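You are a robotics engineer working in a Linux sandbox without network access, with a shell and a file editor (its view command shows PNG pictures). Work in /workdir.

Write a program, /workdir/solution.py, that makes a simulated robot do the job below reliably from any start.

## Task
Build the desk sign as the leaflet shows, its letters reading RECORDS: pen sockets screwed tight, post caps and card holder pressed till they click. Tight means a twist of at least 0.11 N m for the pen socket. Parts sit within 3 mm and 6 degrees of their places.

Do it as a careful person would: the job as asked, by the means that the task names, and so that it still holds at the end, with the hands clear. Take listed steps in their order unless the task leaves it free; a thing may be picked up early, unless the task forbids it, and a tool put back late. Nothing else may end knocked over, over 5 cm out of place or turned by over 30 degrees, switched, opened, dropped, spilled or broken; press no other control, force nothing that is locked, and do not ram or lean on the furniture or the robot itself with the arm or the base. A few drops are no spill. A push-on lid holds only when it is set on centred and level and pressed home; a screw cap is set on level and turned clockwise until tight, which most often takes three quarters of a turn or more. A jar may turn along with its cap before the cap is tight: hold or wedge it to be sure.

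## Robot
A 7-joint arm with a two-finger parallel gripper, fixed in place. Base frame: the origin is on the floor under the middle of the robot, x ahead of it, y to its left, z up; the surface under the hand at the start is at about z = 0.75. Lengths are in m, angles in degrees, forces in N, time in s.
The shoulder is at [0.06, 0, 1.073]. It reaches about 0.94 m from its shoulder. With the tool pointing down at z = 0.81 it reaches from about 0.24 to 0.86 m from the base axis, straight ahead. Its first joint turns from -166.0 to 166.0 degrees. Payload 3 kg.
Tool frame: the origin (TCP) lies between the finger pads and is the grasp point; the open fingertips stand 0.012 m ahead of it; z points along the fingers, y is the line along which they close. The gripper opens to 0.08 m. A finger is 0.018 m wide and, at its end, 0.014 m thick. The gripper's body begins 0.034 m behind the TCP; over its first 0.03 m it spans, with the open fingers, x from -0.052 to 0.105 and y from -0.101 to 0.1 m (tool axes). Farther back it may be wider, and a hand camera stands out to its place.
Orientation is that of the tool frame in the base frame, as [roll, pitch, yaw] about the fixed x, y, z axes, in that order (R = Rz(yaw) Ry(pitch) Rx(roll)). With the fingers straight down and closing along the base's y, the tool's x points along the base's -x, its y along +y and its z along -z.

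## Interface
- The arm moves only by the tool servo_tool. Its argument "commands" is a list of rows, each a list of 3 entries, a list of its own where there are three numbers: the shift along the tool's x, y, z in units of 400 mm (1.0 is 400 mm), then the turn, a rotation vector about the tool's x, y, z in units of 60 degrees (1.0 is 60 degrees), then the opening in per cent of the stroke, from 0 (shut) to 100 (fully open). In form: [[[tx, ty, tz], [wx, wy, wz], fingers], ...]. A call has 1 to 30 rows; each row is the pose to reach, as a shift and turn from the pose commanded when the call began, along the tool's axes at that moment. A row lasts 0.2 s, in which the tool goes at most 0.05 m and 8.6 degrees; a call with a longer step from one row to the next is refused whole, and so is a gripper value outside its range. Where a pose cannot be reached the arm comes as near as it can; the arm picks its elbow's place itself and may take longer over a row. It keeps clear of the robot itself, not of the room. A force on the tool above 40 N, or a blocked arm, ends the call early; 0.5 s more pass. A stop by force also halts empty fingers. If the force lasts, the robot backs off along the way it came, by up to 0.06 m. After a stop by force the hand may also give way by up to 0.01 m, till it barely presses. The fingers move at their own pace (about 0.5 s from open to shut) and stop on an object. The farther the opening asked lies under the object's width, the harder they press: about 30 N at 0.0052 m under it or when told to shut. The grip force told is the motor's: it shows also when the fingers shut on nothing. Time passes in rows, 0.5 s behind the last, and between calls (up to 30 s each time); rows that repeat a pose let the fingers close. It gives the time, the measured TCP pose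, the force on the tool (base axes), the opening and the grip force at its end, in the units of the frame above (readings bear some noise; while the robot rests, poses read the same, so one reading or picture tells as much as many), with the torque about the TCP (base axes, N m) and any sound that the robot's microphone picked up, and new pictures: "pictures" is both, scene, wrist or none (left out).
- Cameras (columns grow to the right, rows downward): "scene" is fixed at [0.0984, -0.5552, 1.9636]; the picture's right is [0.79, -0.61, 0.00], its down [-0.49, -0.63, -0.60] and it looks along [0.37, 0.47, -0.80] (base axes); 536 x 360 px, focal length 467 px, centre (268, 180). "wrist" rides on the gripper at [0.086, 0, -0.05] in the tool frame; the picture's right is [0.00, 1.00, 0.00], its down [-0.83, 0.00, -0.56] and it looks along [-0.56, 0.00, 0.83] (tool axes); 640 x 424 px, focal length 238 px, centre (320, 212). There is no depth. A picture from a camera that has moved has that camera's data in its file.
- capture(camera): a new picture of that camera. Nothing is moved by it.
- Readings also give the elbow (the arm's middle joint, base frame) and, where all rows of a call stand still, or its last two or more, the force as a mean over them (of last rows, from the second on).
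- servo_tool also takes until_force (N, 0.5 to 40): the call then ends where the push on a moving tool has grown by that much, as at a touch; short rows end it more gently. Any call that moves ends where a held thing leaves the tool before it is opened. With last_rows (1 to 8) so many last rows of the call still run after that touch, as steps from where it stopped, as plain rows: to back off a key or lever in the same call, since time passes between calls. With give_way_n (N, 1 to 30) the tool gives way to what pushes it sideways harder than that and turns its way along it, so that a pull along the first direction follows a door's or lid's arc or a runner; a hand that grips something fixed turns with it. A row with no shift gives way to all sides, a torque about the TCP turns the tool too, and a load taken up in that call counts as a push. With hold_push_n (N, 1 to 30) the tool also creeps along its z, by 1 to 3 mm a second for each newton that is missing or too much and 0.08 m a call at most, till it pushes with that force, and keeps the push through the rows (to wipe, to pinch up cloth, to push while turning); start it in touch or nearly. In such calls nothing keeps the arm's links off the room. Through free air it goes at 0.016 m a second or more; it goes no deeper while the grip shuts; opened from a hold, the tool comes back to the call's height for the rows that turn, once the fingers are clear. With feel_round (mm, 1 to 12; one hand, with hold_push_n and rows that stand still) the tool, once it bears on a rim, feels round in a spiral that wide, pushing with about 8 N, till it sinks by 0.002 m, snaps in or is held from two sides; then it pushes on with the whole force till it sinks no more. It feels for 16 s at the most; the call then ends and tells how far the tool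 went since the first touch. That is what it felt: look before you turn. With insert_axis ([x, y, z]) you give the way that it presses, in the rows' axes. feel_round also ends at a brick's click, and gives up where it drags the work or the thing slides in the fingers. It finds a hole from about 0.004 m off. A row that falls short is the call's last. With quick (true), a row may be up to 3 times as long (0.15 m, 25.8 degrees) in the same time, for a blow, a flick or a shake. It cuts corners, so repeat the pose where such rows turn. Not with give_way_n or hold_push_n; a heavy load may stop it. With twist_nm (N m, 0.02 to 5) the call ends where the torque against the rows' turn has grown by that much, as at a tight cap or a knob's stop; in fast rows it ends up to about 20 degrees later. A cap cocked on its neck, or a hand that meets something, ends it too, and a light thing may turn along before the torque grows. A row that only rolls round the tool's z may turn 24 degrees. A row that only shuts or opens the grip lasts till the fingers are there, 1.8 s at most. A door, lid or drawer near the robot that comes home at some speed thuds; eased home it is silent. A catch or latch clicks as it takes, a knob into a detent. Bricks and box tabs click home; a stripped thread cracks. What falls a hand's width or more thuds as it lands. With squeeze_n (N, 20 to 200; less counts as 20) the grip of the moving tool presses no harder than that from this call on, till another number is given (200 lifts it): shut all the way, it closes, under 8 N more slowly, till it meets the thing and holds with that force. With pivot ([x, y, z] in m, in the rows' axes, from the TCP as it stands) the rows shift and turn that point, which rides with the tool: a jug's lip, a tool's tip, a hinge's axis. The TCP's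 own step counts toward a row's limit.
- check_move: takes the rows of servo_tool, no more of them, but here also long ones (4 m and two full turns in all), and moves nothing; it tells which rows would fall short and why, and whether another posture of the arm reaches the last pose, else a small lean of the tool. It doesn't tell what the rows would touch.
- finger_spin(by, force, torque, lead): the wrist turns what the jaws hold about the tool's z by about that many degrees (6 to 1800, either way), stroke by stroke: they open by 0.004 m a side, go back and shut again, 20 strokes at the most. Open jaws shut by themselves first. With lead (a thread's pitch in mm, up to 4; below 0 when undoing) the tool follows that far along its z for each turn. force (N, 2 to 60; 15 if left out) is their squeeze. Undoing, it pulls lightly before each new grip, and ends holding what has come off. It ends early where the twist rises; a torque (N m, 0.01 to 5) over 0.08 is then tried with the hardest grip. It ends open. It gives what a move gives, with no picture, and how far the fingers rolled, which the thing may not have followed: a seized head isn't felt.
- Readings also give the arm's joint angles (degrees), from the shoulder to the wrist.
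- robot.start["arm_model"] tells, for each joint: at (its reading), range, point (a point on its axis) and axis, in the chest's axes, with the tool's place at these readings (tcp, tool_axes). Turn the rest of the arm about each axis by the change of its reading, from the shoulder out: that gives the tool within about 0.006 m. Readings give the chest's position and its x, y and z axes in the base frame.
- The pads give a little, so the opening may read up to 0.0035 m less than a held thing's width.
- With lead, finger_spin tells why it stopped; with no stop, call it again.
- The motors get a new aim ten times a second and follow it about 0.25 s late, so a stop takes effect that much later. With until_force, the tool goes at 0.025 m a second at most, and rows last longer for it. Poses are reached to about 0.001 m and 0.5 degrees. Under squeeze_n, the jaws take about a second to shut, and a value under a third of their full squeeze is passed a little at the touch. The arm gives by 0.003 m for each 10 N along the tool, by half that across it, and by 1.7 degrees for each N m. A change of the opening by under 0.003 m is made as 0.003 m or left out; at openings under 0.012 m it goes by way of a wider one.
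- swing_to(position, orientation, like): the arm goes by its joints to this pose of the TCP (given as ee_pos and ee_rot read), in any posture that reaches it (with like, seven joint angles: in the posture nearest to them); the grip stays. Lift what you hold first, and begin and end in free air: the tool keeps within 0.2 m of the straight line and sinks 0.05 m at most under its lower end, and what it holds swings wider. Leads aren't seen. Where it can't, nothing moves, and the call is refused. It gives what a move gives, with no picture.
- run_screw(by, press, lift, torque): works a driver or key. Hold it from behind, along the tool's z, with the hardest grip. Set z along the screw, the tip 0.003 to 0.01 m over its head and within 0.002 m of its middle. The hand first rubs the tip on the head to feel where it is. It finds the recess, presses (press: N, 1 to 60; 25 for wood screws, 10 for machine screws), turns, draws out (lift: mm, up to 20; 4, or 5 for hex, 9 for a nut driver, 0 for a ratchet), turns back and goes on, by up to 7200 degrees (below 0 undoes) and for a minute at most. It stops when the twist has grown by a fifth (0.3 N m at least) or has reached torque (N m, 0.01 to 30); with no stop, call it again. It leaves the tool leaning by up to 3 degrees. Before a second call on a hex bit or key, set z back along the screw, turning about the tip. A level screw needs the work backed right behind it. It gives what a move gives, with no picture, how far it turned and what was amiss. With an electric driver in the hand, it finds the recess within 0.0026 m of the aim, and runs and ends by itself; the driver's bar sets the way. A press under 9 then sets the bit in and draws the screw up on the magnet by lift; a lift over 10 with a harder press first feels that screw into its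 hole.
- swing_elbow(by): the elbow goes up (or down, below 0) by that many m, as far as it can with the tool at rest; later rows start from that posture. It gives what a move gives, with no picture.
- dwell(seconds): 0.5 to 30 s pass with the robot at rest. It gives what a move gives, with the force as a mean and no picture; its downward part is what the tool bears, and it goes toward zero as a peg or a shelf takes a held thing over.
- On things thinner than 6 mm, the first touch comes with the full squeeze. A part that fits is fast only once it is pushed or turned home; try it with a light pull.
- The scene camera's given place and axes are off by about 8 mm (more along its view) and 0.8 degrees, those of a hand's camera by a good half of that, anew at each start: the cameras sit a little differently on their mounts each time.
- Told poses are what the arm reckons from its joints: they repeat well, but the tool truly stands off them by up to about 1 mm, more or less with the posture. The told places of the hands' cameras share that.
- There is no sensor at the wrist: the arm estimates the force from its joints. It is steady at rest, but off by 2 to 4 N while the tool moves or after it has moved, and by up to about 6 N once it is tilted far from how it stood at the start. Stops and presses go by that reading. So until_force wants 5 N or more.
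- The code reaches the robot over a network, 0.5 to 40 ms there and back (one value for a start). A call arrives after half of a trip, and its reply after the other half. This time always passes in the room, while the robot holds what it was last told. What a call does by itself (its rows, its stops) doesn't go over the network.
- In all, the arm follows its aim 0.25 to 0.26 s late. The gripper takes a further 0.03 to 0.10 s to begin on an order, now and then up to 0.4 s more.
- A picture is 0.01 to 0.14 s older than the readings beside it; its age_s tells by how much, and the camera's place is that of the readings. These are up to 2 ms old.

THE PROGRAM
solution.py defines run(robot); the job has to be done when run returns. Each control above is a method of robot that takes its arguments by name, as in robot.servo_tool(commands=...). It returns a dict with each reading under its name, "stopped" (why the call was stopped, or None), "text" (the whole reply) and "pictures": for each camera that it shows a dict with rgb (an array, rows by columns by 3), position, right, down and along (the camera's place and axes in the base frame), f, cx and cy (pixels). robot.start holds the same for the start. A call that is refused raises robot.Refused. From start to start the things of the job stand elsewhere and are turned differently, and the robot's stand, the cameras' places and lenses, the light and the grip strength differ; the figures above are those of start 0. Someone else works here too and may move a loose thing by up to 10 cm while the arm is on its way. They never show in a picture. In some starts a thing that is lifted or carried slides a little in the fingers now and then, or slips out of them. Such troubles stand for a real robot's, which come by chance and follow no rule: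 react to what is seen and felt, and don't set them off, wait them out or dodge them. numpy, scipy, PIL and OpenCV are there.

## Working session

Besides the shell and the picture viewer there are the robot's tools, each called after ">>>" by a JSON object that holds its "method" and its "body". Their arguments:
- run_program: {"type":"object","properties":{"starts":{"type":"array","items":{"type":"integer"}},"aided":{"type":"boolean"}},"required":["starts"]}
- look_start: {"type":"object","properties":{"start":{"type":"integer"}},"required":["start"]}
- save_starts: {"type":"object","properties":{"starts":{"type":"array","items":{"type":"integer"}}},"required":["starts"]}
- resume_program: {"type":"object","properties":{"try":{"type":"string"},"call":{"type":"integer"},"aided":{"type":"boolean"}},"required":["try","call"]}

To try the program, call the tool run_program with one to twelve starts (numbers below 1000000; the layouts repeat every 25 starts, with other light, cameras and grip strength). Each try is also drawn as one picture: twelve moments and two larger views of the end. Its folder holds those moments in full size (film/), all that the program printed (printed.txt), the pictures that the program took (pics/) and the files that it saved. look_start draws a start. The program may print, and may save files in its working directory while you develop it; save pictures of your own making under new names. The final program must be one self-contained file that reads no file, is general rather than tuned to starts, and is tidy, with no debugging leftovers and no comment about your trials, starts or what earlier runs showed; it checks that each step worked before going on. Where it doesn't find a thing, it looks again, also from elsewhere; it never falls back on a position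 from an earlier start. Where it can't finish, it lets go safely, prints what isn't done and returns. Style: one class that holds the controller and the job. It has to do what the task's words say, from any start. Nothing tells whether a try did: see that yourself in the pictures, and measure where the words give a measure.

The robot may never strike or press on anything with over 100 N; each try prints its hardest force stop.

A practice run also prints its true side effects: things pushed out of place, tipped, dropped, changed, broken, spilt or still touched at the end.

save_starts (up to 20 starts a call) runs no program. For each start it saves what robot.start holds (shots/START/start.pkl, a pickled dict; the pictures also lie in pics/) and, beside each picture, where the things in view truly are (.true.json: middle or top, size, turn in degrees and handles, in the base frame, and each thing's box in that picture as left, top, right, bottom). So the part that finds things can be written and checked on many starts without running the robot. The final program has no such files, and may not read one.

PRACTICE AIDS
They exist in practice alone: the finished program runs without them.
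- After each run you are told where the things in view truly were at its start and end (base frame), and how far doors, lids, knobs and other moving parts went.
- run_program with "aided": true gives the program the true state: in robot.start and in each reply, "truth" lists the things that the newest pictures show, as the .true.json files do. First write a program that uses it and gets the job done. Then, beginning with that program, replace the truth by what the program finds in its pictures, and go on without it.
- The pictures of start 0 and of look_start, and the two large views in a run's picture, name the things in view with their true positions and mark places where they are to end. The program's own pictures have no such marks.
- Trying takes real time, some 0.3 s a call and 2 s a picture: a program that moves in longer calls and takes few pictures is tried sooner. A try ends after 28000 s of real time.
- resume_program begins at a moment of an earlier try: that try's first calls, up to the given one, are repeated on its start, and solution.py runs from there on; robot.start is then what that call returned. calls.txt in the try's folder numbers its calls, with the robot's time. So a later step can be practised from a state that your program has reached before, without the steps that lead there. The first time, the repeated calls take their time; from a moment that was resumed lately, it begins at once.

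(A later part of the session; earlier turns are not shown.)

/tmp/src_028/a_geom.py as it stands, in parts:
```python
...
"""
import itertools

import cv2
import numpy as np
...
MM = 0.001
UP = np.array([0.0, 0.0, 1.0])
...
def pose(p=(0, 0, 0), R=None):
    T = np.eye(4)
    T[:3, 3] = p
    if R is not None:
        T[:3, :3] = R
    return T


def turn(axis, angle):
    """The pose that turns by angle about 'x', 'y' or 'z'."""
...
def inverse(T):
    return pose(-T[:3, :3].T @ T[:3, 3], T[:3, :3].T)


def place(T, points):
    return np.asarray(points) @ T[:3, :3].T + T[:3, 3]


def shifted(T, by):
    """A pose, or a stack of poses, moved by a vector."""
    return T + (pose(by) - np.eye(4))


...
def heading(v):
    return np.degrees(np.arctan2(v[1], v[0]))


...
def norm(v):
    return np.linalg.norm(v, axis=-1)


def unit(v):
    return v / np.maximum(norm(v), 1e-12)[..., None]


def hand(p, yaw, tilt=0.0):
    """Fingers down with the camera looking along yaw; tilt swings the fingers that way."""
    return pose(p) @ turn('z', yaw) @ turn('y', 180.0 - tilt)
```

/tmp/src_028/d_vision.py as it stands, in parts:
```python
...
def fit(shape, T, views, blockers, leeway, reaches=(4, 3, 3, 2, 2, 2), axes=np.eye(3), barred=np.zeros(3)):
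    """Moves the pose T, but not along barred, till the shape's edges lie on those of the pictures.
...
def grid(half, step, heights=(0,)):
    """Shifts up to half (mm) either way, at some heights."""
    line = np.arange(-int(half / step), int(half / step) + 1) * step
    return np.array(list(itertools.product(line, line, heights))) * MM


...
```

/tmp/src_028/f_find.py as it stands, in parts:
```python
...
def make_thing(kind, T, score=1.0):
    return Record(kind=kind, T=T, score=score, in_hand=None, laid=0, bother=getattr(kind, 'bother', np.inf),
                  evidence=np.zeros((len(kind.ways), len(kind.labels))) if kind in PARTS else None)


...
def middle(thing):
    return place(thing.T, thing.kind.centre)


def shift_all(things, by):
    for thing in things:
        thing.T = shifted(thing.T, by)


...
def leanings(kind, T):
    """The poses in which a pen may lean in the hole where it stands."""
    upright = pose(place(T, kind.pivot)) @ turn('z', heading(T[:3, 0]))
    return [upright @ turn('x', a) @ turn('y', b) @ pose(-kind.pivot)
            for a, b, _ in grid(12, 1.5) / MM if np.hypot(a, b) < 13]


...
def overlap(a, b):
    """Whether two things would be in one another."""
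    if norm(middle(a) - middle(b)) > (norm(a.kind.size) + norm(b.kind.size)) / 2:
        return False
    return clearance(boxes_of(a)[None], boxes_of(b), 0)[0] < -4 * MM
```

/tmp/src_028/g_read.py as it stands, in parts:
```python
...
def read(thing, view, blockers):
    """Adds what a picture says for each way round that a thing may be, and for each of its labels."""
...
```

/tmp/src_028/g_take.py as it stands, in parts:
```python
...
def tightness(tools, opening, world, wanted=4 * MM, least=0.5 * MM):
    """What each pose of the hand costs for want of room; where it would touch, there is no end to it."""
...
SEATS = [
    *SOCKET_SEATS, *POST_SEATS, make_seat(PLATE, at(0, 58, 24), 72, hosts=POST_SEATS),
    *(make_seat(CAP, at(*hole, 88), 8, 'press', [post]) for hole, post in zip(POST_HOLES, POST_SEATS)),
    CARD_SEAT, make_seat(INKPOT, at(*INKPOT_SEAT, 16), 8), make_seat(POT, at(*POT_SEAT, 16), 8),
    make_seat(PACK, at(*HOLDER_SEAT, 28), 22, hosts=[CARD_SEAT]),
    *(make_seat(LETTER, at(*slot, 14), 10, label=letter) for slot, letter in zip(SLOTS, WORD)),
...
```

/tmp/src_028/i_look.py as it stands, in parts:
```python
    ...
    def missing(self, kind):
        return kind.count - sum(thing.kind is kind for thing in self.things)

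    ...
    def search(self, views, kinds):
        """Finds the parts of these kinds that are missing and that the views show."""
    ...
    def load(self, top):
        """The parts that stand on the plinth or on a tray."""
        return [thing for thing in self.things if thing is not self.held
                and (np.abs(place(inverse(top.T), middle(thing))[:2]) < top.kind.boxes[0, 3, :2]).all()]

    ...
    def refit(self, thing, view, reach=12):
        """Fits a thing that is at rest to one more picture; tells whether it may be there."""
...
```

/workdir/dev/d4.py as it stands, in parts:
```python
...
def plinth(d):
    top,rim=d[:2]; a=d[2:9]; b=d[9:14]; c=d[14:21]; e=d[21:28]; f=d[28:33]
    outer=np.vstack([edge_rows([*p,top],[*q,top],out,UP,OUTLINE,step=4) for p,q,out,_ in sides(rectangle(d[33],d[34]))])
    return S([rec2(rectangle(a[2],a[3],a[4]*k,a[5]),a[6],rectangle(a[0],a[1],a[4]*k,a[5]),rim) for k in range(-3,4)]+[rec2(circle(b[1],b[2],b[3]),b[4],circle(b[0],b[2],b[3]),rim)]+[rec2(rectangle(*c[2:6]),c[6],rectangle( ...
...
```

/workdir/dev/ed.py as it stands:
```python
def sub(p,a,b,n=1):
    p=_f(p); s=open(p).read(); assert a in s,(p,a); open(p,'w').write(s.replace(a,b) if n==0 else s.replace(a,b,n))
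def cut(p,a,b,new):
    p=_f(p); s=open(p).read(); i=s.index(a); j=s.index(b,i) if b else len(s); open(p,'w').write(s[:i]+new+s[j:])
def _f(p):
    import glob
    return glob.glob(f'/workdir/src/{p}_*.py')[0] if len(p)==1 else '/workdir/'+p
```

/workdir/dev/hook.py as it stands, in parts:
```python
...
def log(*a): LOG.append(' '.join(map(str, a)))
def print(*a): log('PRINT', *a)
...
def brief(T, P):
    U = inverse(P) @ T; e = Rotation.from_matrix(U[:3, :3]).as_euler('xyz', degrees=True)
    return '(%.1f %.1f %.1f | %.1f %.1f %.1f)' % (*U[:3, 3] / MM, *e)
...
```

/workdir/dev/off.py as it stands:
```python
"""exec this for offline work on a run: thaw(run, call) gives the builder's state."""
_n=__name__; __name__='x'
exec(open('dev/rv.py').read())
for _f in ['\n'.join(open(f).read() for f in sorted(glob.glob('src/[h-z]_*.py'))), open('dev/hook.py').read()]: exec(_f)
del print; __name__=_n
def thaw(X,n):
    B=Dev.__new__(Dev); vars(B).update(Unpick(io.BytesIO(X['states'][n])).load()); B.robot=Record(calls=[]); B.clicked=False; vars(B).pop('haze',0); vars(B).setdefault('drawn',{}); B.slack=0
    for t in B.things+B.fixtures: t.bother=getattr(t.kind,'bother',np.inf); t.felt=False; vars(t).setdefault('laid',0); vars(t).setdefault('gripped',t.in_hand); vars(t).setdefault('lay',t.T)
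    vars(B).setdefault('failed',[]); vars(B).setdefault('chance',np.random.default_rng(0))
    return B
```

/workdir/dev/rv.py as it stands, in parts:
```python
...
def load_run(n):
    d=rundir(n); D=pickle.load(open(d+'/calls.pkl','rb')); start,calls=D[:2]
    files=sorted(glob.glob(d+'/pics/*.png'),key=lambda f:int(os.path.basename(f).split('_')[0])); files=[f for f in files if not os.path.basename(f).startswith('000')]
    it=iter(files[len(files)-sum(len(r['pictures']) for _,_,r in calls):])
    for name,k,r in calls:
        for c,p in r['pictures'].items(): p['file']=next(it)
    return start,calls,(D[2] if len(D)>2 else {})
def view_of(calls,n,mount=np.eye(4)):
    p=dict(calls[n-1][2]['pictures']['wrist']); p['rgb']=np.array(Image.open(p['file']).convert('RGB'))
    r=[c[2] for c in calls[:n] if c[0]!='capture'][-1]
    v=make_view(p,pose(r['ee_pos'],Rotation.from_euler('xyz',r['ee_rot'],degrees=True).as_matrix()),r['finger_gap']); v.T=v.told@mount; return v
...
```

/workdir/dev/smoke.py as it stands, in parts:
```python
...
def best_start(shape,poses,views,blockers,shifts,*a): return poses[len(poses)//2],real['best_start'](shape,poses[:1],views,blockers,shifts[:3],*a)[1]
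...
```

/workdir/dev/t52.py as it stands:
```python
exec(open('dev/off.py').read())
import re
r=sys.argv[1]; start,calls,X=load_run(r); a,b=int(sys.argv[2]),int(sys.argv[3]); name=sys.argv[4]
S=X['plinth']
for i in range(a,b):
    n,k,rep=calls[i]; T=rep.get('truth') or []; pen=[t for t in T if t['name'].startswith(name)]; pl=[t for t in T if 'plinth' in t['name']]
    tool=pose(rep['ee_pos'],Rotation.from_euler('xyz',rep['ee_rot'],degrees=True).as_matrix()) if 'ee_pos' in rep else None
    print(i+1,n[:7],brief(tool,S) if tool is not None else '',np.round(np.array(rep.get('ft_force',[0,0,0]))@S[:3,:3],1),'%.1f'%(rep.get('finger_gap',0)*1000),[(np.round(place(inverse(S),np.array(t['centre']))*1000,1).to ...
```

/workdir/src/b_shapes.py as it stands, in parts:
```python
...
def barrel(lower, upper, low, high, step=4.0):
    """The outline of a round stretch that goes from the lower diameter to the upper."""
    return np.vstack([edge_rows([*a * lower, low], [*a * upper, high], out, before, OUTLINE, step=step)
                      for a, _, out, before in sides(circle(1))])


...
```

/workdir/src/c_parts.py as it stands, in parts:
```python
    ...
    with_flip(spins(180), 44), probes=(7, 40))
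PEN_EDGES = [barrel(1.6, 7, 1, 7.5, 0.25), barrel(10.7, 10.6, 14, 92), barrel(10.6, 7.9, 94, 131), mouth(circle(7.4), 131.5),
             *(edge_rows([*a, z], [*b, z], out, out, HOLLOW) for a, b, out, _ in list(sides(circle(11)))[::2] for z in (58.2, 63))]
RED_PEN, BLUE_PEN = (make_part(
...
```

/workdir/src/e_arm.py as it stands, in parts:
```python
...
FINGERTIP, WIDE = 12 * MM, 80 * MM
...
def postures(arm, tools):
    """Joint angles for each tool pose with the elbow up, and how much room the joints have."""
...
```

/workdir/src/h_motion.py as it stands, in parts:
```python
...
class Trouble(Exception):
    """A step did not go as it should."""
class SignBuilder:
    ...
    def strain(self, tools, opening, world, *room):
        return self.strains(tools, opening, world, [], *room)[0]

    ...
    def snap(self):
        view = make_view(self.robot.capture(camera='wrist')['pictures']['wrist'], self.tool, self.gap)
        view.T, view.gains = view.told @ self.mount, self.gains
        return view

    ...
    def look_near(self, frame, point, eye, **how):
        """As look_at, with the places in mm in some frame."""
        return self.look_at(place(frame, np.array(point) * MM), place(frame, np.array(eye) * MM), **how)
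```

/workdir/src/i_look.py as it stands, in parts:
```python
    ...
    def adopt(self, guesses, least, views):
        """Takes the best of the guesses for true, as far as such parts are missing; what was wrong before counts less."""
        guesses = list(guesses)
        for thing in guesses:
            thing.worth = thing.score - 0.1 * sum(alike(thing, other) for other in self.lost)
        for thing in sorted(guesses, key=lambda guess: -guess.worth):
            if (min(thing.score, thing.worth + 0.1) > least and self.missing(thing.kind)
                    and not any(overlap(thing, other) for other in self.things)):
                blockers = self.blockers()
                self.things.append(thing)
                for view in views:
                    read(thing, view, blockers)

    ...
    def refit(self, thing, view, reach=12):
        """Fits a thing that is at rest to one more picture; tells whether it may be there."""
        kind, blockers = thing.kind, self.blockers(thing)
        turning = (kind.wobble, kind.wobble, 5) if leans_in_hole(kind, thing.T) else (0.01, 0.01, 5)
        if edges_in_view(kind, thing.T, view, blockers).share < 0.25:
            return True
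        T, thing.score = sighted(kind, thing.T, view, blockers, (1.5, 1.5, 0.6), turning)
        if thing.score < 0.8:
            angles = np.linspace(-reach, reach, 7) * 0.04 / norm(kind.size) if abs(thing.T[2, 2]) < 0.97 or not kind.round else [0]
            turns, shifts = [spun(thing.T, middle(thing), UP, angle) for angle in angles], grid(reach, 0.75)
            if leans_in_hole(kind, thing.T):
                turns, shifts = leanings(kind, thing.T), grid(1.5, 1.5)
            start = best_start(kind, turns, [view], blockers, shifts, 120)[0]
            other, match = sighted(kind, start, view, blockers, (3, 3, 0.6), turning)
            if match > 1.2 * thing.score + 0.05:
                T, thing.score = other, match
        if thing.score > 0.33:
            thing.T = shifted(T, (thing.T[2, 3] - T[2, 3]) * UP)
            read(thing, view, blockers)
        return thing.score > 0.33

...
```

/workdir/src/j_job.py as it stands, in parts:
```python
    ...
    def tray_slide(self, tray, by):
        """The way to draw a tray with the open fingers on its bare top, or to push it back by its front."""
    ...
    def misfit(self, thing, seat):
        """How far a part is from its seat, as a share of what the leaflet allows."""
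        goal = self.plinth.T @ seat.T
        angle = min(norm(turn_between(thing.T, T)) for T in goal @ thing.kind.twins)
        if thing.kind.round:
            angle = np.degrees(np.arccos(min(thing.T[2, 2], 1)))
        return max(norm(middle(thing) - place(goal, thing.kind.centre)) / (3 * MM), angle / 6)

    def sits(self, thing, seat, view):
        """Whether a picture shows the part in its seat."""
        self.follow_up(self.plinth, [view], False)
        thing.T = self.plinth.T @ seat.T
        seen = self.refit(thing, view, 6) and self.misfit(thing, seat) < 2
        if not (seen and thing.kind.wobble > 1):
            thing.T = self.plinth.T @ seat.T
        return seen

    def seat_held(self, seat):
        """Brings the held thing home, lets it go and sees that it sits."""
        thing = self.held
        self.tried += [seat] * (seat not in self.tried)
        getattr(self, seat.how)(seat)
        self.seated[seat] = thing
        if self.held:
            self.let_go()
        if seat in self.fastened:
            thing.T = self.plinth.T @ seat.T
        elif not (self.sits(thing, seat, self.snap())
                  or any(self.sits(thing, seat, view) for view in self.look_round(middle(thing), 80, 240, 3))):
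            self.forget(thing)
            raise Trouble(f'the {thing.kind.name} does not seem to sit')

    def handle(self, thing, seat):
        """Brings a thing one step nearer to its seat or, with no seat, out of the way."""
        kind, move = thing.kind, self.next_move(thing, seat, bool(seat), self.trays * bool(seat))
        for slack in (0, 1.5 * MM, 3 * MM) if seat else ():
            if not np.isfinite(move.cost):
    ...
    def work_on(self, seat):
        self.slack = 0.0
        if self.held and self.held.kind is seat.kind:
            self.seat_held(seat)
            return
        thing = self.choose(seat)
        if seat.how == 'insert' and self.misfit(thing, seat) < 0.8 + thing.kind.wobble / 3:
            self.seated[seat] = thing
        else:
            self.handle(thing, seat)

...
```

```bash
cd /workdir && python - <<'E'
exec(open('dev/ed.py').read())
sub('c','barrel(1.6, 7, 1, 7.5, 0.25), barrel(10.7, 10.6, 14, 92), barrel(10.6, 7.9, 94, 131)','barrel(3.2, 8.6, 1, 7.5, 0.25), barrel(10.8, 10.35, 14, 92), barrel(10.35, 7.9, 94, 131)')
sub('c','(58.2, 63)','(60, 64.3)')
E
for f in leans_in_hole leanings refined overlap best_views alike; do sed -n "/^def $f(/,/^$/p" src/*.py; done; sed -n '/^def guess_leaning/,/^$/p' src/f_find.py; grep -n "SEATS = " -B14 -A16 src/g_take.py src/g_read.py | cut -d- -f3- | cut -c1-170; grep -vE "^     #" runs/030_start45/log.txt | sed -n 173,186p | cut -c1-160;  grep -vE "^     #" runs/030_start0/log.txt | grep -A8 -m1 "TAKE.*blue" | cut -c1-160
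```

```text
def leans_in_hole(kind, T):
    return kind.wobble > 1 and T[2, 2] > 0.9

def leanings(kind, T):
    """The poses in which a pen may lean in the hole where it stands."""
    upright = pose(place(T, kind.pivot)) @ turn('z', heading(T[:3, 0]))
    return [upright @ turn('x', a) @ turn('y', b) @ pose(-kind.pivot)
            for a, b, _ in grid(12, 1.5) / MM if np.hypot(a, b) < 13]

def refined(kind, T, views, blockers):
    """The part fitted to the views: leaning as it does in T, unless it plainly doesn't. A pen may lie either way."""
    if leans_in_hole(kind, T):
        T = best_start(kind, leanings(kind, T), views, blockers, grid(2, 2))[0]
    elif kind.wobble > 1:
        T = fit(kind, T, views, blockers, FLAT, (4, 4, 3, 2))[0]
        T = best_start(kind, T @ kind.ways, views, blockers, np.outer(np.arange(-25, 26) * MM, T[:3, 2]), 200)[0]
    level = fit(kind, T, views, blockers, FLAT, (3, 3, 2, 2))[0]
    free = fit(kind, level, views, blockers, FREE, (3, 3, 3, 2, 2))[0]
    level, free = (make_thing(kind, U, likeness(kind, U, views, blockers)) for U in (level, free))
    return free if free.score > 1.15 * level.score else level

def overlap(a, b):
    """Whether two things would be in one another."""
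    if norm(middle(a) - middle(b)) > (norm(a.kind.size) + norm(b.kind.size)) / 2:
        return False
    return clearance(boxes_of(a)[None], boxes_of(b), 0)[0] < -4 * MM

def best_views(views, kind, T, blockers, count):
    """The nearest of the views that show most of a part."""
    centre = place(T, kind.centre)
    views = [view for view in views if in_frame(view, project(view, centre))]
    worth = [edges_in_view(kind, T, view, blockers, 40).share ** 2 / norm(view.T[:3, 3] - centre) for view in views]
    return [views[k] for k in np.argsort(worth)[::-1][:count] if worth[k] > 0.2 * max(worth)]

def alike(a, b):
    """Whether two things are the same part in much the same pose."""
    if a.kind is not b.kind or norm(middle(a) - middle(b)) > 8 * MM:
        return False
    return np.einsum('ij,nij->n', a.T[:3, :3], (b.T @ np.vstack(b.kind.ways[:, None] @ b.kind.twins))[:, :3, :3]).max() > 2.9

def guess_leaning(kind, centre, views, blockers):
    """The likeliest poses of a part that has its middle near the centre and may lean any way."""
    views = best_views(views, kind, pose(centre - kind.centre), blockers, 3)
    starts, shifts = [], grid(12, 3, range(-12, 13, 3))
    for group, lean in itertools.product(rests(kind), (20, 40)):
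        turns = [way @ turn('x', lean) @ way.T @ T for T in group[::2] for way in spins(45)]
        poses = [shifted(T, centre - place(T, kind.centre)) for T in turns]
        starts.append(best_start(kind, poses, views, blockers, shifts, 40))
    starts.sort(key=lambda start: -start[1])
    return [refined(kind, fit(kind, T, views, blockers, FREE, (6, 5, 4, 4))[0], views, blockers) for T, _ in starts[:4]]

def squared_up(thing):
    """A thing's pose; if it is round and lies, rolled so that two of its faces to grip stand upright."""
    if not thing.kind.round or abs(thing.T[2, 2]) > 0.97:
        return thing.T
    return thing.T @ turn('z', wrap(24 * heading(thing.T[2, :2])) / 24)


# ---------------------------------------------------------------- the leaflet's steps

def make_seat(kind, T, depth, how='insert', hosts=(), label=' ', most_tilt=32):
    """A part's pose on the plinth, how deep it goes in (mm), and the seats of the parts that take it."""
    return Record(kind=kind, T=T, depth=depth * MM, how=how, hosts=hosts, label=label, most_tilt=most_tilt)


src/g_take.py:184:SOCKET_SEATS = [make_seat(SOCKET, at(*stud, PLINTH_TOP), 9, 'screw', most_tilt=1) for stud in STUDS]
src/g_take.py:185:POST_SEATS = [make_seat(POST, at(*hole, 8, yaw), 16) for hole, yaw in zip(POST_HOLES, (0, 180))]
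CARD_SEAT = make_seat(HOLDER, at(*HOLDER_SEAT, 16), 8, 'press')
src/g_take.py:187:SEATS = [
    *SOCKET_SEATS, *POST_SEATS, make_seat(PLATE, at(0, 58, 24), 72, hosts=POST_SEATS),
    *(make_seat(CAP, at(*hole, 88), 8, 'press', [post]) for hole, post in zip(POST_HOLES, POST_SEATS)),
    CARD_SEAT, make_seat(INKPOT, at(*INKPOT_SEAT, 16), 8), make_seat(POT, at(*POT_SEAT, 16), 8),
    make_seat(PACK, at(*HOLDER_SEAT, 28), 22, hosts=[CARD_SEAT]),
    *(make_seat(LETTER, at(*slot, 14), 10, label=letter) for slot, letter in zip(SLOTS, WORD)),
    *(make_seat(pen, at(*stud, 38), 34, hosts=[socket], most_tilt=95)
      for pen, stud, socket in zip((RED_PEN, BLUE_PEN), STUDS, SOCKET_SEATS))]
  TAKE #378 blue pen None (135.6 -8.2 38.0 | -0.1 -5.9 -0.2) tool (124.8 -7.8 141.5 | -179.9 5.9 179.8) open 16 cost 0.9 home cpu 58
   refit #380 blue pen 0.69 (134.8 -7.5 38.0 | 0.1 -5.3 -0.2) [-0.1 0.3 0.1 | 0.2 0.6 0.0] [0. 0.]
   refit #383 blue pen 0.66 (124.6 -3.8 38.0 | 2.3 8.9 -0.3) [6.1 1.1 -0.6 | 2.3 14.1 -0.1] [0. 0.]
  FORGET #385 blue pen (124.6 -3.8 38.0 | 2.3 8.9 -0.3)
PRINT the fingers did not close on the blue pen
STEP #387 19 blue pen  
   follow #395 plinth 0.46 [0.6 0.3 0.0 | -0.0 0.0 -0.2]
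   follow #395 tray 0.00 [0.0 0.0 0.0 | 0.0 0.0 0.0]
   follow #395 tray 0.68 [-0.5 -0.2 -0.0 | -0.0 -0.0 -0.1]
   follow #432 plinth 0.56 [-0.5 0.0 0.0 | -0.0 0.0 0.2]
   follow #432 tray 0.65 [0.2 -0.2 -0.0 | 0.0 -0.0 0.1]
   follow #432 tray 0.61 [0.2 0.2 -0.0 | -0.0 -0.0 -0.0]
  SEEK #432 blue pen 1 -> 1
PRINT no blue pen is to be seen
  TAKE #211 blue pen None (364.2 -20.3 18.0 | 0.0 -0.0 -0.6) tool (364.2 -20.3 122.0 | -180.0 0.0 -60.6) open 16 cost 0.7 home cpu 64
   refit #214 blue pen 0.67 (366.0 -21.0 18.0 | -4.7 0.7 -0.7) [2.6 4.8 -0.2 | -4.7 0.7 -0.0] [0. 0.]
   refit #217 blue pen 0.79 (368.1 -21.6 18.0 | -5.8 -0.4 -0.6) [0.9 0.6 -0.1 | -1.1 -1.0 0.1] [0. 0.]
  OVER #220
   hold #224 0.80 [-11.4 -0.0 3.1 | -0.5 -13.3 -0.1]
   follow #224 plinth 0.51 [-0.4 -0.6 -0.0 | -0.0 -0.0 0.1]
   refit #224 pen socket 0.57 (130.5 -9.2 24.0 | -0.0 0.0 -0.3) [-0.4 -0.0 -0.0 | 0.0 -0.0 -0.0] [ 2.5 -6.5]
   seat [-0.4 -0.0 -0.0 | 0.0 0.0 0.0]
   hold #227 0.70 [-0.3 0.0 -0.4 | 0.1 0.2 0.0]
```

```bash
cd /workdir && cat > dev/t57.py <<'E'
"""lean of seated pens from the picture after release, against the truth"""
exec(open('dev/off.py').read())
import re
def cases():
  for s in (0,3,5,11,20,25,28,45):
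    r=f'030_start{s}'; start,calls,X=load_run(r); L=open(f'runs/{r}/log.txt').read().split('\n'); name=None
    B=thaw(X,max(X['states'])); B.held=None
    for l in L:
        m=re.search(r'TAKE #\d+ (red|blue) pen',l)
        if m: name=m.group(1)
        m=re.search(r'inserted #(\d+)',l)
        if m and name:
            n=next(i for i in range(int(m.group(1)),len(calls)) if calls[i][0]=='capture')+1
            T=calls[n-1][2]['truth']; pen=[t for t in T if t['name'].startswith(name)]; pl=[t for t in T if 'plinth' in t['name']]
            if not pl or not pen: continue
            P=[t for k,nm,t in X['trace'] if nm=='plinth' and k<=n][-1]; B.plinth.T=P
            seat=SEATS[-2 if name=='red' else -1]; Q=pose(pl[0]['centre'])@turn('z',heading(P[:3,0]))
            off=(place(inverse(Q),np.array(pen[0]['centre']))-seat.T[:3,3])[:2]*1000
            B.things=[make_thing(x.kind,P@x.T) for x in SEATS[:2]+SEATS[-2:]]; thing=B.things[2 if name=='red' else 3]
            v=view_of(calls,n,X['mount']); v.gains=X['gains']
            yield B,thing,seat,v,pen[0]['tilt'],off,(s,n)
if __name__=='__main__':
    R=[]
    for B,thing,seat,v,tilt,off,tag in cases():
        SignBuilder.refit(B,thing,v,6); a=(B.plinth.T[:3,:3].T@thing.T[:3,2])[:2]*57.3; e=(place(inverse(B.plinth.T),middle(thing))-seat.T[:3,3])[:2]*1000
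        R.append((tilt,norm(a),*off,*e,*a,thing.score,*tag))
    R=np.array(R)
    for t in range(1,7): print(t,np.sort(R[R[:,0]==t,1]).round(1))
    d=R[:,4:6]-R[:,2:4]; print('centre err',d.mean(0).round(2),d.std(0).round(2),'score',np.percentile(R[:,8],[0,10,50]).round(2))
    for r in R[np.abs(R[:,0]-R[:,1])>1.6]: print(r.round(1).tolist())
E
python dev/t57.py
```

```text
1 [0.9 1.2 1.4]
2 [0.4 0.5 1.  1.1 1.2 1.2 1.6 1.6 1.6 1.7 2.  2.  2.1 2.4 2.5 2.8 2.8 2.8
 2.8 2.9 2.9 3.2 3.5]
3 [1.  1.9 2.  2.1 2.1 2.2 2.3 2.4 2.7 2.8 3.1 3.1 3.1 3.2 3.2 3.2 3.4 3.4
 3.4 3.4 3.5 3.5 3.6 3.6 3.6 3.7 3.7 3.7 3.7 3.8 3.9 4.  4.  4.1 4.1]
4 [1.5 3.4 3.7 3.8 3.9 3.9 4.2 4.2 4.4 4.6 4.8]
5 [0.4 1.  4.1 4.1 4.3 4.8 5.  5.2 5.2 5.4 5.4 5.4 5.8 6.4 6.7 7. ]
6 [5.8 6.3 6.5 6.5 6.6 7. ]
centre err [1.16 0.2 ] [1.   0.63] score [0.45 0.54 0.66]
[5.0, 6.7, -4.1, -1.9, -2.4, 0.0, -6.6, 1.1, 0.8, 0.0, 275.0]
[5.0, 7.0, -3.0, -0.8, -0.9, 0.0, -7.0, 0.4, 0.8, 0.0, 315.0]
[4.0, 1.5, -3.0, 0.6, -1.8, 0.3, 1.3, -0.7, 0.5, 11.0, 246.0]
[5.0, 0.4, -4.1, 0.7, -1.9, 0.9, 0.2, 0.4, 0.5, 20.0, 479.0]
[2.0, 0.4, -3.0, 0.7, -1.6, 0.4, 0.3, 0.1, 0.6, 25.0, 233.0]
[5.0, 1.0, -4.1, 0.7, -0.3, -0.2, -0.9, 0.4, 0.5, 45.0, 235.0]
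[3.0, 1.0, -3.0, 0.7, -0.6, 0.0, 0.9, -0.6, 0.5, 45.0, 312.0]
```

```bash
cd /workdir && cat > dev/t58.py <<'E'
exec(open('dev/off.py').read())
for r in sys.argv[1:]:
    start,calls,X=load_run(r); B=thaw(X,max(X['states'])); B.held=None
    tray=B.trays[1]
    if tray not in B.drawn: B.drawn[tray]=middle(tray); shift_all([tray]+B.load(tray),-.117*B.site[:3,1])
    by=B.drawn[tray]-middle(tray); m=B.tray_slide(tray,by)
    tools = np.array([tray.T @ hand((x, -0.138, FINGERTIP + 4 * MM), yaw, tilt) for x in (0, -0.03, 0.03) for yaw in (90, -90) for tilt in (0, -15, 15)])
    things=[tray]+B.load(tray)
    print(r,brief(tray.T,B.site),m.cost,[getattr(t.kind,'name','plinth') for t in m.in_the_way])
    for shift,world in ((0*by,B.world()),(by,B.world(*things))):
        T=shifted(tools,shift+8*MM*UP); print('  tight',tightness(T,WIDE,world,7*MM,4*MM).round(0)[:6],'spare',postures(B.arm,T)[1].round(0)[:6],'strain',B.strain(T,WIDE,world,7*MM,4*MM).round(0)[:6],np.round(T[0,:3,3],2))
E
python dev/t58.py 030_start{0,3,5,11,25}; sed -n '/^def tightness/,/^$/p' src/g_take.py; grep -hE "SLIDE.*tray|follow.*tray|pushed" runs/028_start*/log.txt | grep -A1 -E "SLIDE.*by \[ *-?[0-9.]+ +[0-9]|pushed" | cut -c1-150 | head -40
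```

```text
030_start0 (325.7 -105.2 -0.0 | -0.0 0.0 -0.6) inf []
  tight [inf inf inf inf inf inf] spare [  5.  24. -13.  -6. -14.   5.] strain [inf inf inf inf inf inf] [ 0.39 -0.27  0.77]
  tight [0. 0. 0. 0. 0. 0.] spare [ 15.  35.  -5.  -0. -12.   7.] strain [ 0.  0. inf inf inf  1.] [ 0.51 -0.26  0.77]
030_start3 (324.7 -101.9 -0.0 | -0.0 0.0 -0.0) inf []
  tight [inf inf  2. inf  1. inf] spare [  9.  24.  -4.  -6.  -4. -10.] strain [inf inf inf inf inf inf] [ 0.34 -0.36  0.77]
  tight [0. 0. 0. 0. 0. 0.] spare [ 17.  34.   0. -10.  -8.  -1.] strain [ 0.  0. inf inf inf inf] [ 0.46 -0.37  0.77]
030_start5 (325.9 -105.2 -0.0 | -0.0 -0.0 -0.0) inf []
  tight [inf inf inf inf inf inf] spare [ 15.  33.  -0. -12.  -6.  -2.] strain [inf inf inf inf inf inf] [ 0.44 -0.37  0.77]
  tight [0. 0. 0. 0. 0. 0.] spare [ 25.  45.   7.  -5. -15.   1.] strain [ 0.  0.  1. inf inf inf] [ 0.56 -0.37  0.77]
030_start11 (331.0 -132.6 -0.0 | 0.0 -0.0 -2.1) inf []
  tight [inf inf inf inf inf inf] spare [  3.  20. -11.  -8. -11.  -7.] strain [inf inf inf inf inf inf] [ 0.32 -0.32  0.77]
  tight [0. 0. 0. 0. 0. 0.] spare [ 13.  32.  -5.  -5. -14.   4.] strain [ 0.  0. inf inf inf inf] [ 0.46 -0.31  0.77]
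030_start25 (327.5 -88.9 -0.0 | 0.0 -0.0 -0.6) 9.696815291689319 []
  tight [inf inf inf inf inf inf] spare [  6.  25. -12.  -5. -15.   5.] strain [inf inf inf inf inf inf] [ 0.41 -0.27  0.77]
  tight [0. 0. 0. 0. 0. 0.] spare [ 15.  35.  -5.   0. -12.   7.] strain [ 0.  0. inf inf inf  1.] [ 0.51 -0.26  0.77]
def tightness(tools, opening, world, wanted=4 * MM, least=0.5 * MM):
    """What each pose of the hand costs for want of room; where it would touch, there is no end to it."""
    cost, roomy = np.full(len(tools), np.inf), wanted + 11 * MM
    fingers = clearance(moved_boxes(tools, finger_boxes(opening)), world, wanted)
    free = np.flatnonzero(fingers > least)
    body = clearance(moved_boxes(tools[free], HAND_BODY), world, roomy)
    leaning = np.abs(tools[free, 2, 1]) > 0.05
    for back in (0.015, 0.03, 0.05):
        higher = tools[free[leaning]]
        higher[:, :3, 3] += back * way_out(higher)
        body[leaning] = np.minimum(body[leaning], clearance(moved_boxes(higher, HAND_BODY), world, roomy))
    cost[free] = np.where(body > least + MM, 4 * (1 - fingers[free] / wanted) ** 2 + 4 * (1 - body / roomy) ** 2, np.inf)
    return cost

  SLIDE #677 tray (327.8 -80.6 -0.0 | 0.0 -0.0 -0.7) by [-3. 96.  0.] tool (326.1 -218.6 16.0 | -180.0 -15.0 -90.7) cost 7.3
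   follow #685 tray 0.85 [2.6 -81.3 -0.0 | -0.0 -0.0 -0.4]
  SLIDE #685 tray (-335.5 -104.4 -0.0 | 0.0 0.0 -0.3) by [ 11. 119.   0.] tool (-336.2 -242.4 16.0 | 180.0 -15.0 -90.3) cost 7.6
   follow #694 tray 0.52 [-12.3 -105.1 -0.0 | -0.0 -0.0 -0.5]
  SLIDE #694 tray (327.8 -66.1 -0.0 | 0.0 -0.0 -1.1) by [-3. 81.  0.] tool (325.2 -204.1 16.0 | -180.0 -15.0 -91.1) cost 7.2
   follow #703 tray 0.85 [2.7 -66.9 -0.0 | 0.0 -0.0 -0.3]
  SLIDE #703 tray (-337.1 -90.2 -0.0 | 0.0 0.0 -0.8) by [ 12. 105.   0.] tool (-339.0 -228.1 16.0 | 180.0 -15.0 -90.8) cost 7.4
   follow #713 tray 0.84 [-6.6 -7.0 -0.0 | -0.0 0.0 0.1]
--
  SLIDE #838 tray (321.6 -130.1 -0.0 | -0.0 -0.0 3.0) by [ -2. 118.   0.] tool (328.9 -267.9 16.0 | -180.0 -0.0 -87.0) cost 7.6
   follow #847 tray 0.81 [-3.7 -5.8 -0.0 | 0.0 -0.0 0.5]
--
  SLIDE #690 tray (329.8 -87.9 -0.0 | -0.0 0.0 -0.2) by [ -5. 104.   0.] tool (329.3 -225.9 16.0 | 180.0 -15.0 -90.2) cost 7.4
   follow #699 tray 0.85 [4.7 -60.3 -0.0 | 0.0 -0.0 -0.6]
  SLIDE #699 tray (329.5 -44.5 -0.0 | 0.0 0.0 -0.8) by [-5. 60.  0.] tool (327.5 -182.5 16.0 | 180.0 -15.0 -90.8) cost 7.0
   follow #708 tray 0.85 [5.4 -48.4 -0.0 | 0.0 -0.0 -0.3]
--
  SLIDE #788 tray (324.7 -85.4 -0.0 | -0.0 -0.0 -0.7) by [-3. 99.  0.] tool (323.0 -223.4 16.0 | -180.0 -15.0 -90.7) cost 7.4
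   follow #798 tray 0.78 [2.5 -82.4 -0.0 | -0.0 0.0 0.2]
  SLIDE #798 tray (324.4 -69.3 -0.0 | -0.0 -0.0 -0.5) by [-2. 82.  0.] tool (323.3 -207.3 16.0 | -180.0 -15.0 -90.5) cost 7.2
   follow #806 tray 0.74 [2.1 -37.2 -0.0 | 0.0 -0.0 0.4]
--
  SLIDE #719 tray (328.6 -88.9 -0.0 | 0.0 -0.0 -0.9) by [ -4. 103.   0.] tool (326.5 -226.9 16.0 | -180.0 -15.0 -90.9) cost 7.4
   follow #728 tray 0.86 [4.3 -82.2 -0.0 | 0.0 -0.0 -0.1]
  SLIDE #728 tray (329.2 -68.0 -0.0 | 0.0 -0.0 -1.0) by [-4. 82.  0.] tool (326.8 -206.0 16.0 | -180.0 -15.0 -91.0) cost 7.2
   follow #736 tray 0.86 [4.1 -54.4 -0.0 | 0.0 -0.0 -0.6]
--
  SLIDE #705 tray (324.8 -154.4 -0.0 | -0.0 -0.0 -1.1) by [  0. 170.   0.] tool (322.2 -292.4 16.0 | -180.0 -15.0 -91.1) cost 8.1
   follow #714 tray 0.25 [0.0 0.0 0.0 | 0.0 0.0 0.0]
--
  SLIDE #629 tray (325.5 -104.9 -0.0 | 0.0 -0.0 -0.0) by [ -1. 119.   0.] tool (325.4 -242.9 16.0 | -180.0 -15.0 -90.0) cost 7.6
   follow #637 tray 0.88 [0.8 -45.8 -0.0 | 0.0 -0.0 -0.3]
  SLIDE #637 tray (325.7 -31.5 -0.0 | 0.0 -0.0 -0.3) by [-1. 46.  0.] tool (325.0 -169.5 16.0 | -180.0 -15.0 -90.3) cost 6.8
   follow #647 tray 0.92 [0.6 -5.8 -0.0 | 0.0 -0.0 0.4]
--
  SLIDE #615 tray (326.4 -99.9 -0.0 | 0.0 -0.0 -1.1) by [ -6. 104.   0.] tool (323.7 -237.9 16.0 | -180.0 -15.0 -91.1) cost 7.4
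   follow #623 tray 0.85 [6.0 -88.9 -0.0 | -0.0 -0.0 -0.1]
  SLIDE #623 tray (326.6 -84.6 -0.0 | 0.0 -0.0 -1.2) by [-6. 89.  0.] tool (323.7 -222.6 16.0 | -180.0 -15.0 -91.2) cost 7.3
   follow #631 tray 0.89 [6.0 -77.6 -0.0 | 0.0 -0.0 -0.1]
--
```

```bash
cd /workdir && grep -A14 "SLIDE #433" runs/030_start25/log.txt | cut -c1-140; python - <<'E'
exec(open('dev/ed.py').read())
# pens: restrict the leanings, see the lean from two sides, set again if it leans too much
sub('f','''def leanings(kind, T):
    """The poses in which a pen may lean in the hole where it stands."""
    upright = pose(place(T, kind.pivot)) @ turn('z', heading(T[:3, 0]))
    return [upright @ turn('x', a) @ turn('y', b) @ pose(-kind.pivot)
            for a, b, _ in grid(12, 1.5) / MM if np.hypot(a, b) < 13]
''','''def leanings(kind, T, reach=99):
    """The poses in which a pen may lean in the hole where it stands, up to reach (degrees) from T."""
    upright = pose(place(T, kind.pivot)) @ turn('z', heading(T[:3, 0]))
    poses = [upright @ turn('x', a) @ turn('y', b) @ pose(-kind.pivot) for a, b, _ in grid(12, 1.5) / MM if np.hypot(a, b) < 13]
    return [T] + [U for U in poses if np.degrees(norm((U - T)[:3, 2])) < reach]
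''')
sub('i',"turns, shifts = leanings(kind, thing.T), grid(1.5, 1.5)","turns, shifts = leanings(kind, thing.T, 1.3 * reach), grid(1.5, 1.5)")
sub('i','''            if (min(thing.score, thing.worth + 0.1) > least and self.missing(thing.kind)
                    and not any(overlap(thing, other) for other in self.things)):
''','''            hosts = [self.seated.get(host) for seat in self.tried if seat.kind is thing.kind for host in seat.hosts]
            if (min(thing.score, thing.worth + 0.1) > least and self.missing(thing.kind)
                    and not any(overlap(thing, other) for other in self.things if other not in hosts)):
''')
E
grep -n "tried" src/*.py; sed -n '/^def likeness/,/^$/p' src/f_find.py
```

```text
  SLIDE #433 tray (327.5 -88.9 -0.0 | 0.0 -0.0 -0.6) by [ -3. 104.   0.] tool (296.0 -226.6 16.0 | -180.0 0.0 -90.6) cost 9.7
     #438 servo_ until_for=9 z 15.6 F [-0.4, -1.5, -2.7] gap 80.0  
     #439 servo_ until_for=12 z 15.6 F [-1.8, -1.7, -2.1] gap 80.0  
     #440 servo_ until_for=12 z 16.2 F [-4.6, -1.3, -3.1] gap 80.0  
     #441 servo_ until_for=12 z 14.9 F [-0.7, 1.0, -2.6] gap 80.0  
   follow #444 tray 0.50 [3.6 -3.2 -0.0 | 0.0 -0.0 -0.5]
     #447 swing_ position=[0.5878, 0.0495, 1.0732] orientati=[179.9, 0.1, 179.8] like=[165.5, -3.1, -160.1, 121.9, -0.5, 61.1, 5.9] z 322.8 
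FLIPPED [-30.1  -3.6  34.8 121.8   2.6  61.3   3.6]
NOW [-27.9  -7.8  34.8 137.4   5.5  49.2   2.9]
THEN [  7.9  34.3  42.6  98.6 -26.8  57.7  60.2] (-400.4 -99.6 200.1 | -180.0 -0.0 -89.9)
calls 451 cpu 64
src/h_motion.py:28:        self.tried = []                     # the seats that a part was brought to
src/i_look.py:66:            hosts = [self.seated.get(host) for seat in self.tried if seat.kind is thing.kind for host in seat.hosts]
src/i_look.py:99:        berths += [(seat.kind, self.plinth.T @ seat.T) for seat in self.tried if seat not in self.seated]
src/j_job.py:454:        self.tried += [seat] * (seat not in self.tried)
def likeness(kind, T, views, blockers):
    """How much the pictures look like the part at that pose, from 0 to 1."""
    match, fill, halo, shown = [], [], [], 0.0
    for view in views:
        edges = edges_in_view(kind, T, view, blockers, 200)
        if len(edges.X):
            offset, clear = seek_edges(view, edges, 2)
            like, rim = paint(view, kind.colour), edges.inward != 0
            inner = project(view, 0.65 * edges.X + 0.35 * place(T, kind.centre))
            outer = edges.pixels - 4 * edges.inward[:, None] * edges.normal
            match.extend(np.minimum(1.5 * clear / (1 + (offset / 0.9) ** 2), 1))
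            fill.extend(sample(like, inner[None])[0] / 255)
            halo.extend(sample(like, outer[None])[0][rim] / 255)
            shown += edges.share
    if len(halo) < 12:
        return 0.0
    return np.mean(match) * min(np.mean(fill) / kind.fill, 1) * (1 - 0.7 * np.mean(halo)) * min(shown / 0.8, 1)
```

```bash
cd /workdir && python dev/t52.py 030_start0 212 225 blue | cut -c1-170; head -14 src/a_geom.py; python - <<'E'
exec(open('dev/ed.py').read())
sub('h',"self.tried = []                     # the seats that a part was brought to","self.tried = Counter()              # by seat, how often a part was brought to it")
sub('j',"self.tried += [seat] * (seat not in self.tried)","self.tried[seat] += 1")
sub('j','''            raise Trouble(f'the {thing.kind.name} does not seem to sit')
''','''            raise Trouble(f'the {thing.kind.name} does not seem to sit')
        elif thing.kind.wobble > 1:
            self.see_lean(thing, seat)
            if not self.is_home(thing, seat):
                del self.seated[seat]
''')
sub('j','''    def sits(self, thing, seat, view):''','''    def is_home(self, thing, seat):
        """Whether a part stands well enough in its seat; the more often a pen was set, the more it may lean."""
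        return seat.how == 'insert' and self.misfit(thing, seat) < 0.8 + 0.1 * self.tried[seat] * (thing.kind.wobble > 1)

    def see_lean(self, pen, seat):
        """Finds from two sides how a pen leans against the rim of its socket."""
        kind, goal, blockers = pen.kind, self.plinth.T @ seat.T, self.blockers(pen)
        views = [self.snap(), self.look_near(goal, (0, 0, 80), (0, -100, 190))]
        T = best_start(kind, leanings(kind, goal), views, blockers, grid(1.5, 1.5), 120)[0]
        T = fit(kind, T, views, blockers, (1, 1, 0.3, 3, 3, 1))[0]
        pen.T = shifted(T, (goal - T)[:3] @ [*kind.pivot, 1] + 0.8 * MM * unit(T[:3, 2] * [1, 1, 0]))

    def sits(self, thing, seat, view):''')
sub('j',"if seat.how == 'insert' and self.misfit(thing, seat) < 0.8 + thing.kind.wobble / 3:","if self.is_home(thing, seat):")
sub('a',"import itertools\n","import itertools\nfrom collections import Counter\n")
s=open('dev/off.py').read()
s=s.replace("    return B\n","    B.tried=Counter(B.tried)\n    return B\n"); open('dev/off.py','w').write(s)
E
grep -n "def unit" -A3 src/a_geom.py
```

```text
213 servo_t (364.6 -20.5 178.6 | -179.9 -0.3 -60.6) [ 0.7  0.1 -0.6] 23.8 [([367.4, -16.2, 84.0], 6), ([2.6, -0.9, 16.0], 0)] []
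214 capture  [0. 0. 0.] 0.0 [([367.4, -16.2, 84.0], 6), ([2.6, -0.9, 16.0], 0)] []
215 servo_t (367.3 -12.5 167.0 | 177.1 -3.3 -60.5) [ 0.6 -2.  -0.2] 23.8 [([367.4, -16.2, 84.0], 6), ([2.6, -0.9, 16.0], 0)] []
216 servo_t (367.1 -12.0 121.7 | 177.3 -3.7 -60.4) [ 0.1 -1.2 -0.1] 23.8 [([367.4, -16.2, 84.0], 6), ([2.6, -0.9, 16.0], 0)] [('until_force', 9)]
217 capture  [0. 0. 0.] 0.0 [([367.4, -16.2, 84.0], 6), ([2.6, -0.9, 16.0], 0)] []
218 servo_t (367.6 -11.7 121.9 | 174.9 -5.3 -60.3) [-1.4 -1.6 -1.3] 23.8 [([367.4, -16.2, 84.0], 6), ([2.6, -0.9, 16.0], 0)] []
219 servo_t (368.0 -11.4 122.2 | 175.3 -5.2 -60.3) [ 1.2 -0.8 -1. ] 9.9 [([368.4, -16.2, 84.0], 6), ([2.6, -0.9, 16.0], 0)] []
220 servo_t (368.4 -10.6 167.5 | 175.1 -5.3 -60.2) [-0.7 -0.5 -9.2] 11.3 [([367.5, -7.2, 129.0], 7), ([2.6, -0.9, 16.0], 0)] []
221 servo_t (130.7 -9.1 217.6 | -179.7 -0.3 179.6) [-1.1  0.1 -0.9] 9.6 [([141.5, -9.2, 177.0], 14), ([1.6, -0.9, 16.0], 0)] []
222 servo_t (131.2 -8.4 215.3 | 179.9 0.1 179.7) [-0.4 -0.6 -0.4] 9.6 [([142.5, -8.2, 175.0], 15), ([1.6, -0.9, 16.0], 0)] []
223 servo_t (130.2 -9.3 190.6 | 179.9 0.0 179.7) [ 0.7  0.2 -0.8] 9.6 [([141.5, -9.2, 150.0], 15), ([1.6, -0.9, 16.0], 0)] [('until_force', 9)]
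224 capture  [0. 0. 0.] 0.0 [([141.5, -9.2, 150.0], 15), ([1.6, -0.9, 16.0], 0)] []
225 servo_t (127.9 -8.1 220.4 | -179.4 -13.2 179.3) [ 0.6 -0.3 -2. ] 9.6 [([129.5, -8.1, 179.0], 2), ([1.6, -0.9, 16.0], 0)] []
"""Builds the desk sign with one arm and the camera on its hand.

Every part is found by fitting its outline to wrist pictures, taken by a grip that is
checked against a model of the desk, stood up first if it lies, and set into the plinth.
Lengths are in m and angles in degrees; poses are 4 x 4 matrices in the base frame.
"""
import itertools

import cv2
import numpy as np
from scipy.optimize import linear_sum_assignment
from scipy.spatial.transform import Rotation

MM = 0.001
87:def unit(v):
88-    return v / np.maximum(norm(v), 1e-12)[..., None]
89-
90-
```

```bash
cd /workdir && cat > dev/t59.py <<'E'
"""force change at the lift after each grip"""
import pickle,glob,re,sys,types,numpy as np
exec(open('dev/off.py').read())
R={}
for d in sorted(sum((glob.glob(f'runs/{r}_*') for r in sys.argv[1:]),[])):
    start,calls,X=pickle.load(open(d+'/calls.pkl','rb'))
    for m in re.finditer(r'TAKE #(\d+) (\w+(?: [a-z]+)?)',open(d+'/log.txt').read()):
        n=int(m.group(1)); g=next((i for i in range(n,min(n+25,len(calls)-1)) if 'squeeze_n' in calls[i][1]),None)
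        if g is None or 'ft_force' not in calls[g+1][2]: continue
        R.setdefault(m.group(2),[]).append((calls[g+1][2]['ft_force'][2],d[5:],g+2))
for k,v in R.items(): v.sort(); print(k,len(v),'median %.1f'%np.median([a[0] for a in v]),v[:4])
E
python dev/t59.py 025 026 027 028 030
```

```text
pen socket 280 median -1.1 [(-4.4, '025_start29', 83), (-4.2, '028_start71', 87), (-4.1, '025_start38', 78), (-3.6, '027_start69', 220)]
post 91 median -1.8 [(-4.6, '027_start69', 585), (-4.5, '027_start69', 497), (-4.1, '027_start69', 469), (-4.0, '025_start29', 201)]
name plate 31 median -1.4 [(-3.4, '025_start25', 229), (-2.7, '025_start29', 220), (-2.7, '028_start59', 251), (-2.6, '027_start85', 252)]
post cap 73 median -1.2 [(-3.1, '025_start25', 250), (-3.1, '027_start48', 281), (-2.9, '025_start38', 301), (-2.9, '028_start70', 316)]
letter 163 median -0.7 [(-3.5, '027_start85', 468), (-3.0, '027_start47', 404), (-3.0, '027_start67', 544), (-3.0, '028_start55', 580)]
card holder 24 median -1.1 [(-2.9, '028_start55', 344), (-2.8, '027_start48', 309), (-2.8, '028_start59', 328), (-2.6, '027_start67', 393)]
inkpot 28 median -1.4 [(-2.7, '028_start53', 390), (-2.7, '028_start59', 363), (-2.4, '028_start55', 395), (-2.3, '027_start67', 426)]
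clip pot 22 median -1.3 [(-2.5, '027_start66', 365), (-2.5, '028_start71', 394), (-2.0, '027_start48', 435), (-1.9, '027_start67', 450)]
card pack 21 median -1.1 [(-2.8, '028_start70', 415), (-2.5, '028_start59', 400), (-2.1, '028_start63', 433), (-1.8, '027_start48', 492)]
red pen 73 median -0.8 [(-3.5, '030_start25', 200), (-3.5, '030_start25', 283), (-2.9, '030_start20', 383), (-2.6, '030_start25', 320)]
blue pen 65 median -0.9 [(-9.2, '030_start0', 220), (-2.8, '027_start67', 681), (-2.6, '030_start20', 404), (-2.5, '028_start55', 672)]
```

```bash
cd /workdir && ls runs/030_start0/film | head -20; python - <<'E'
from PIL import Image
im=Image.open('runs/030_start0/film.png'); print(im.size); im.resize((im.width*3//4,im.height*3//4)).save('v/a.png')
E
```

```text
00_0s.png
01_26s.png
02_51s.png
03_70s.png
04_137s.png
05_172s.png
06_305s.png
07_400s.png
08_566s.png
09_664s.png
10_819s.png
11_959s.png
(1280, 1000)
```

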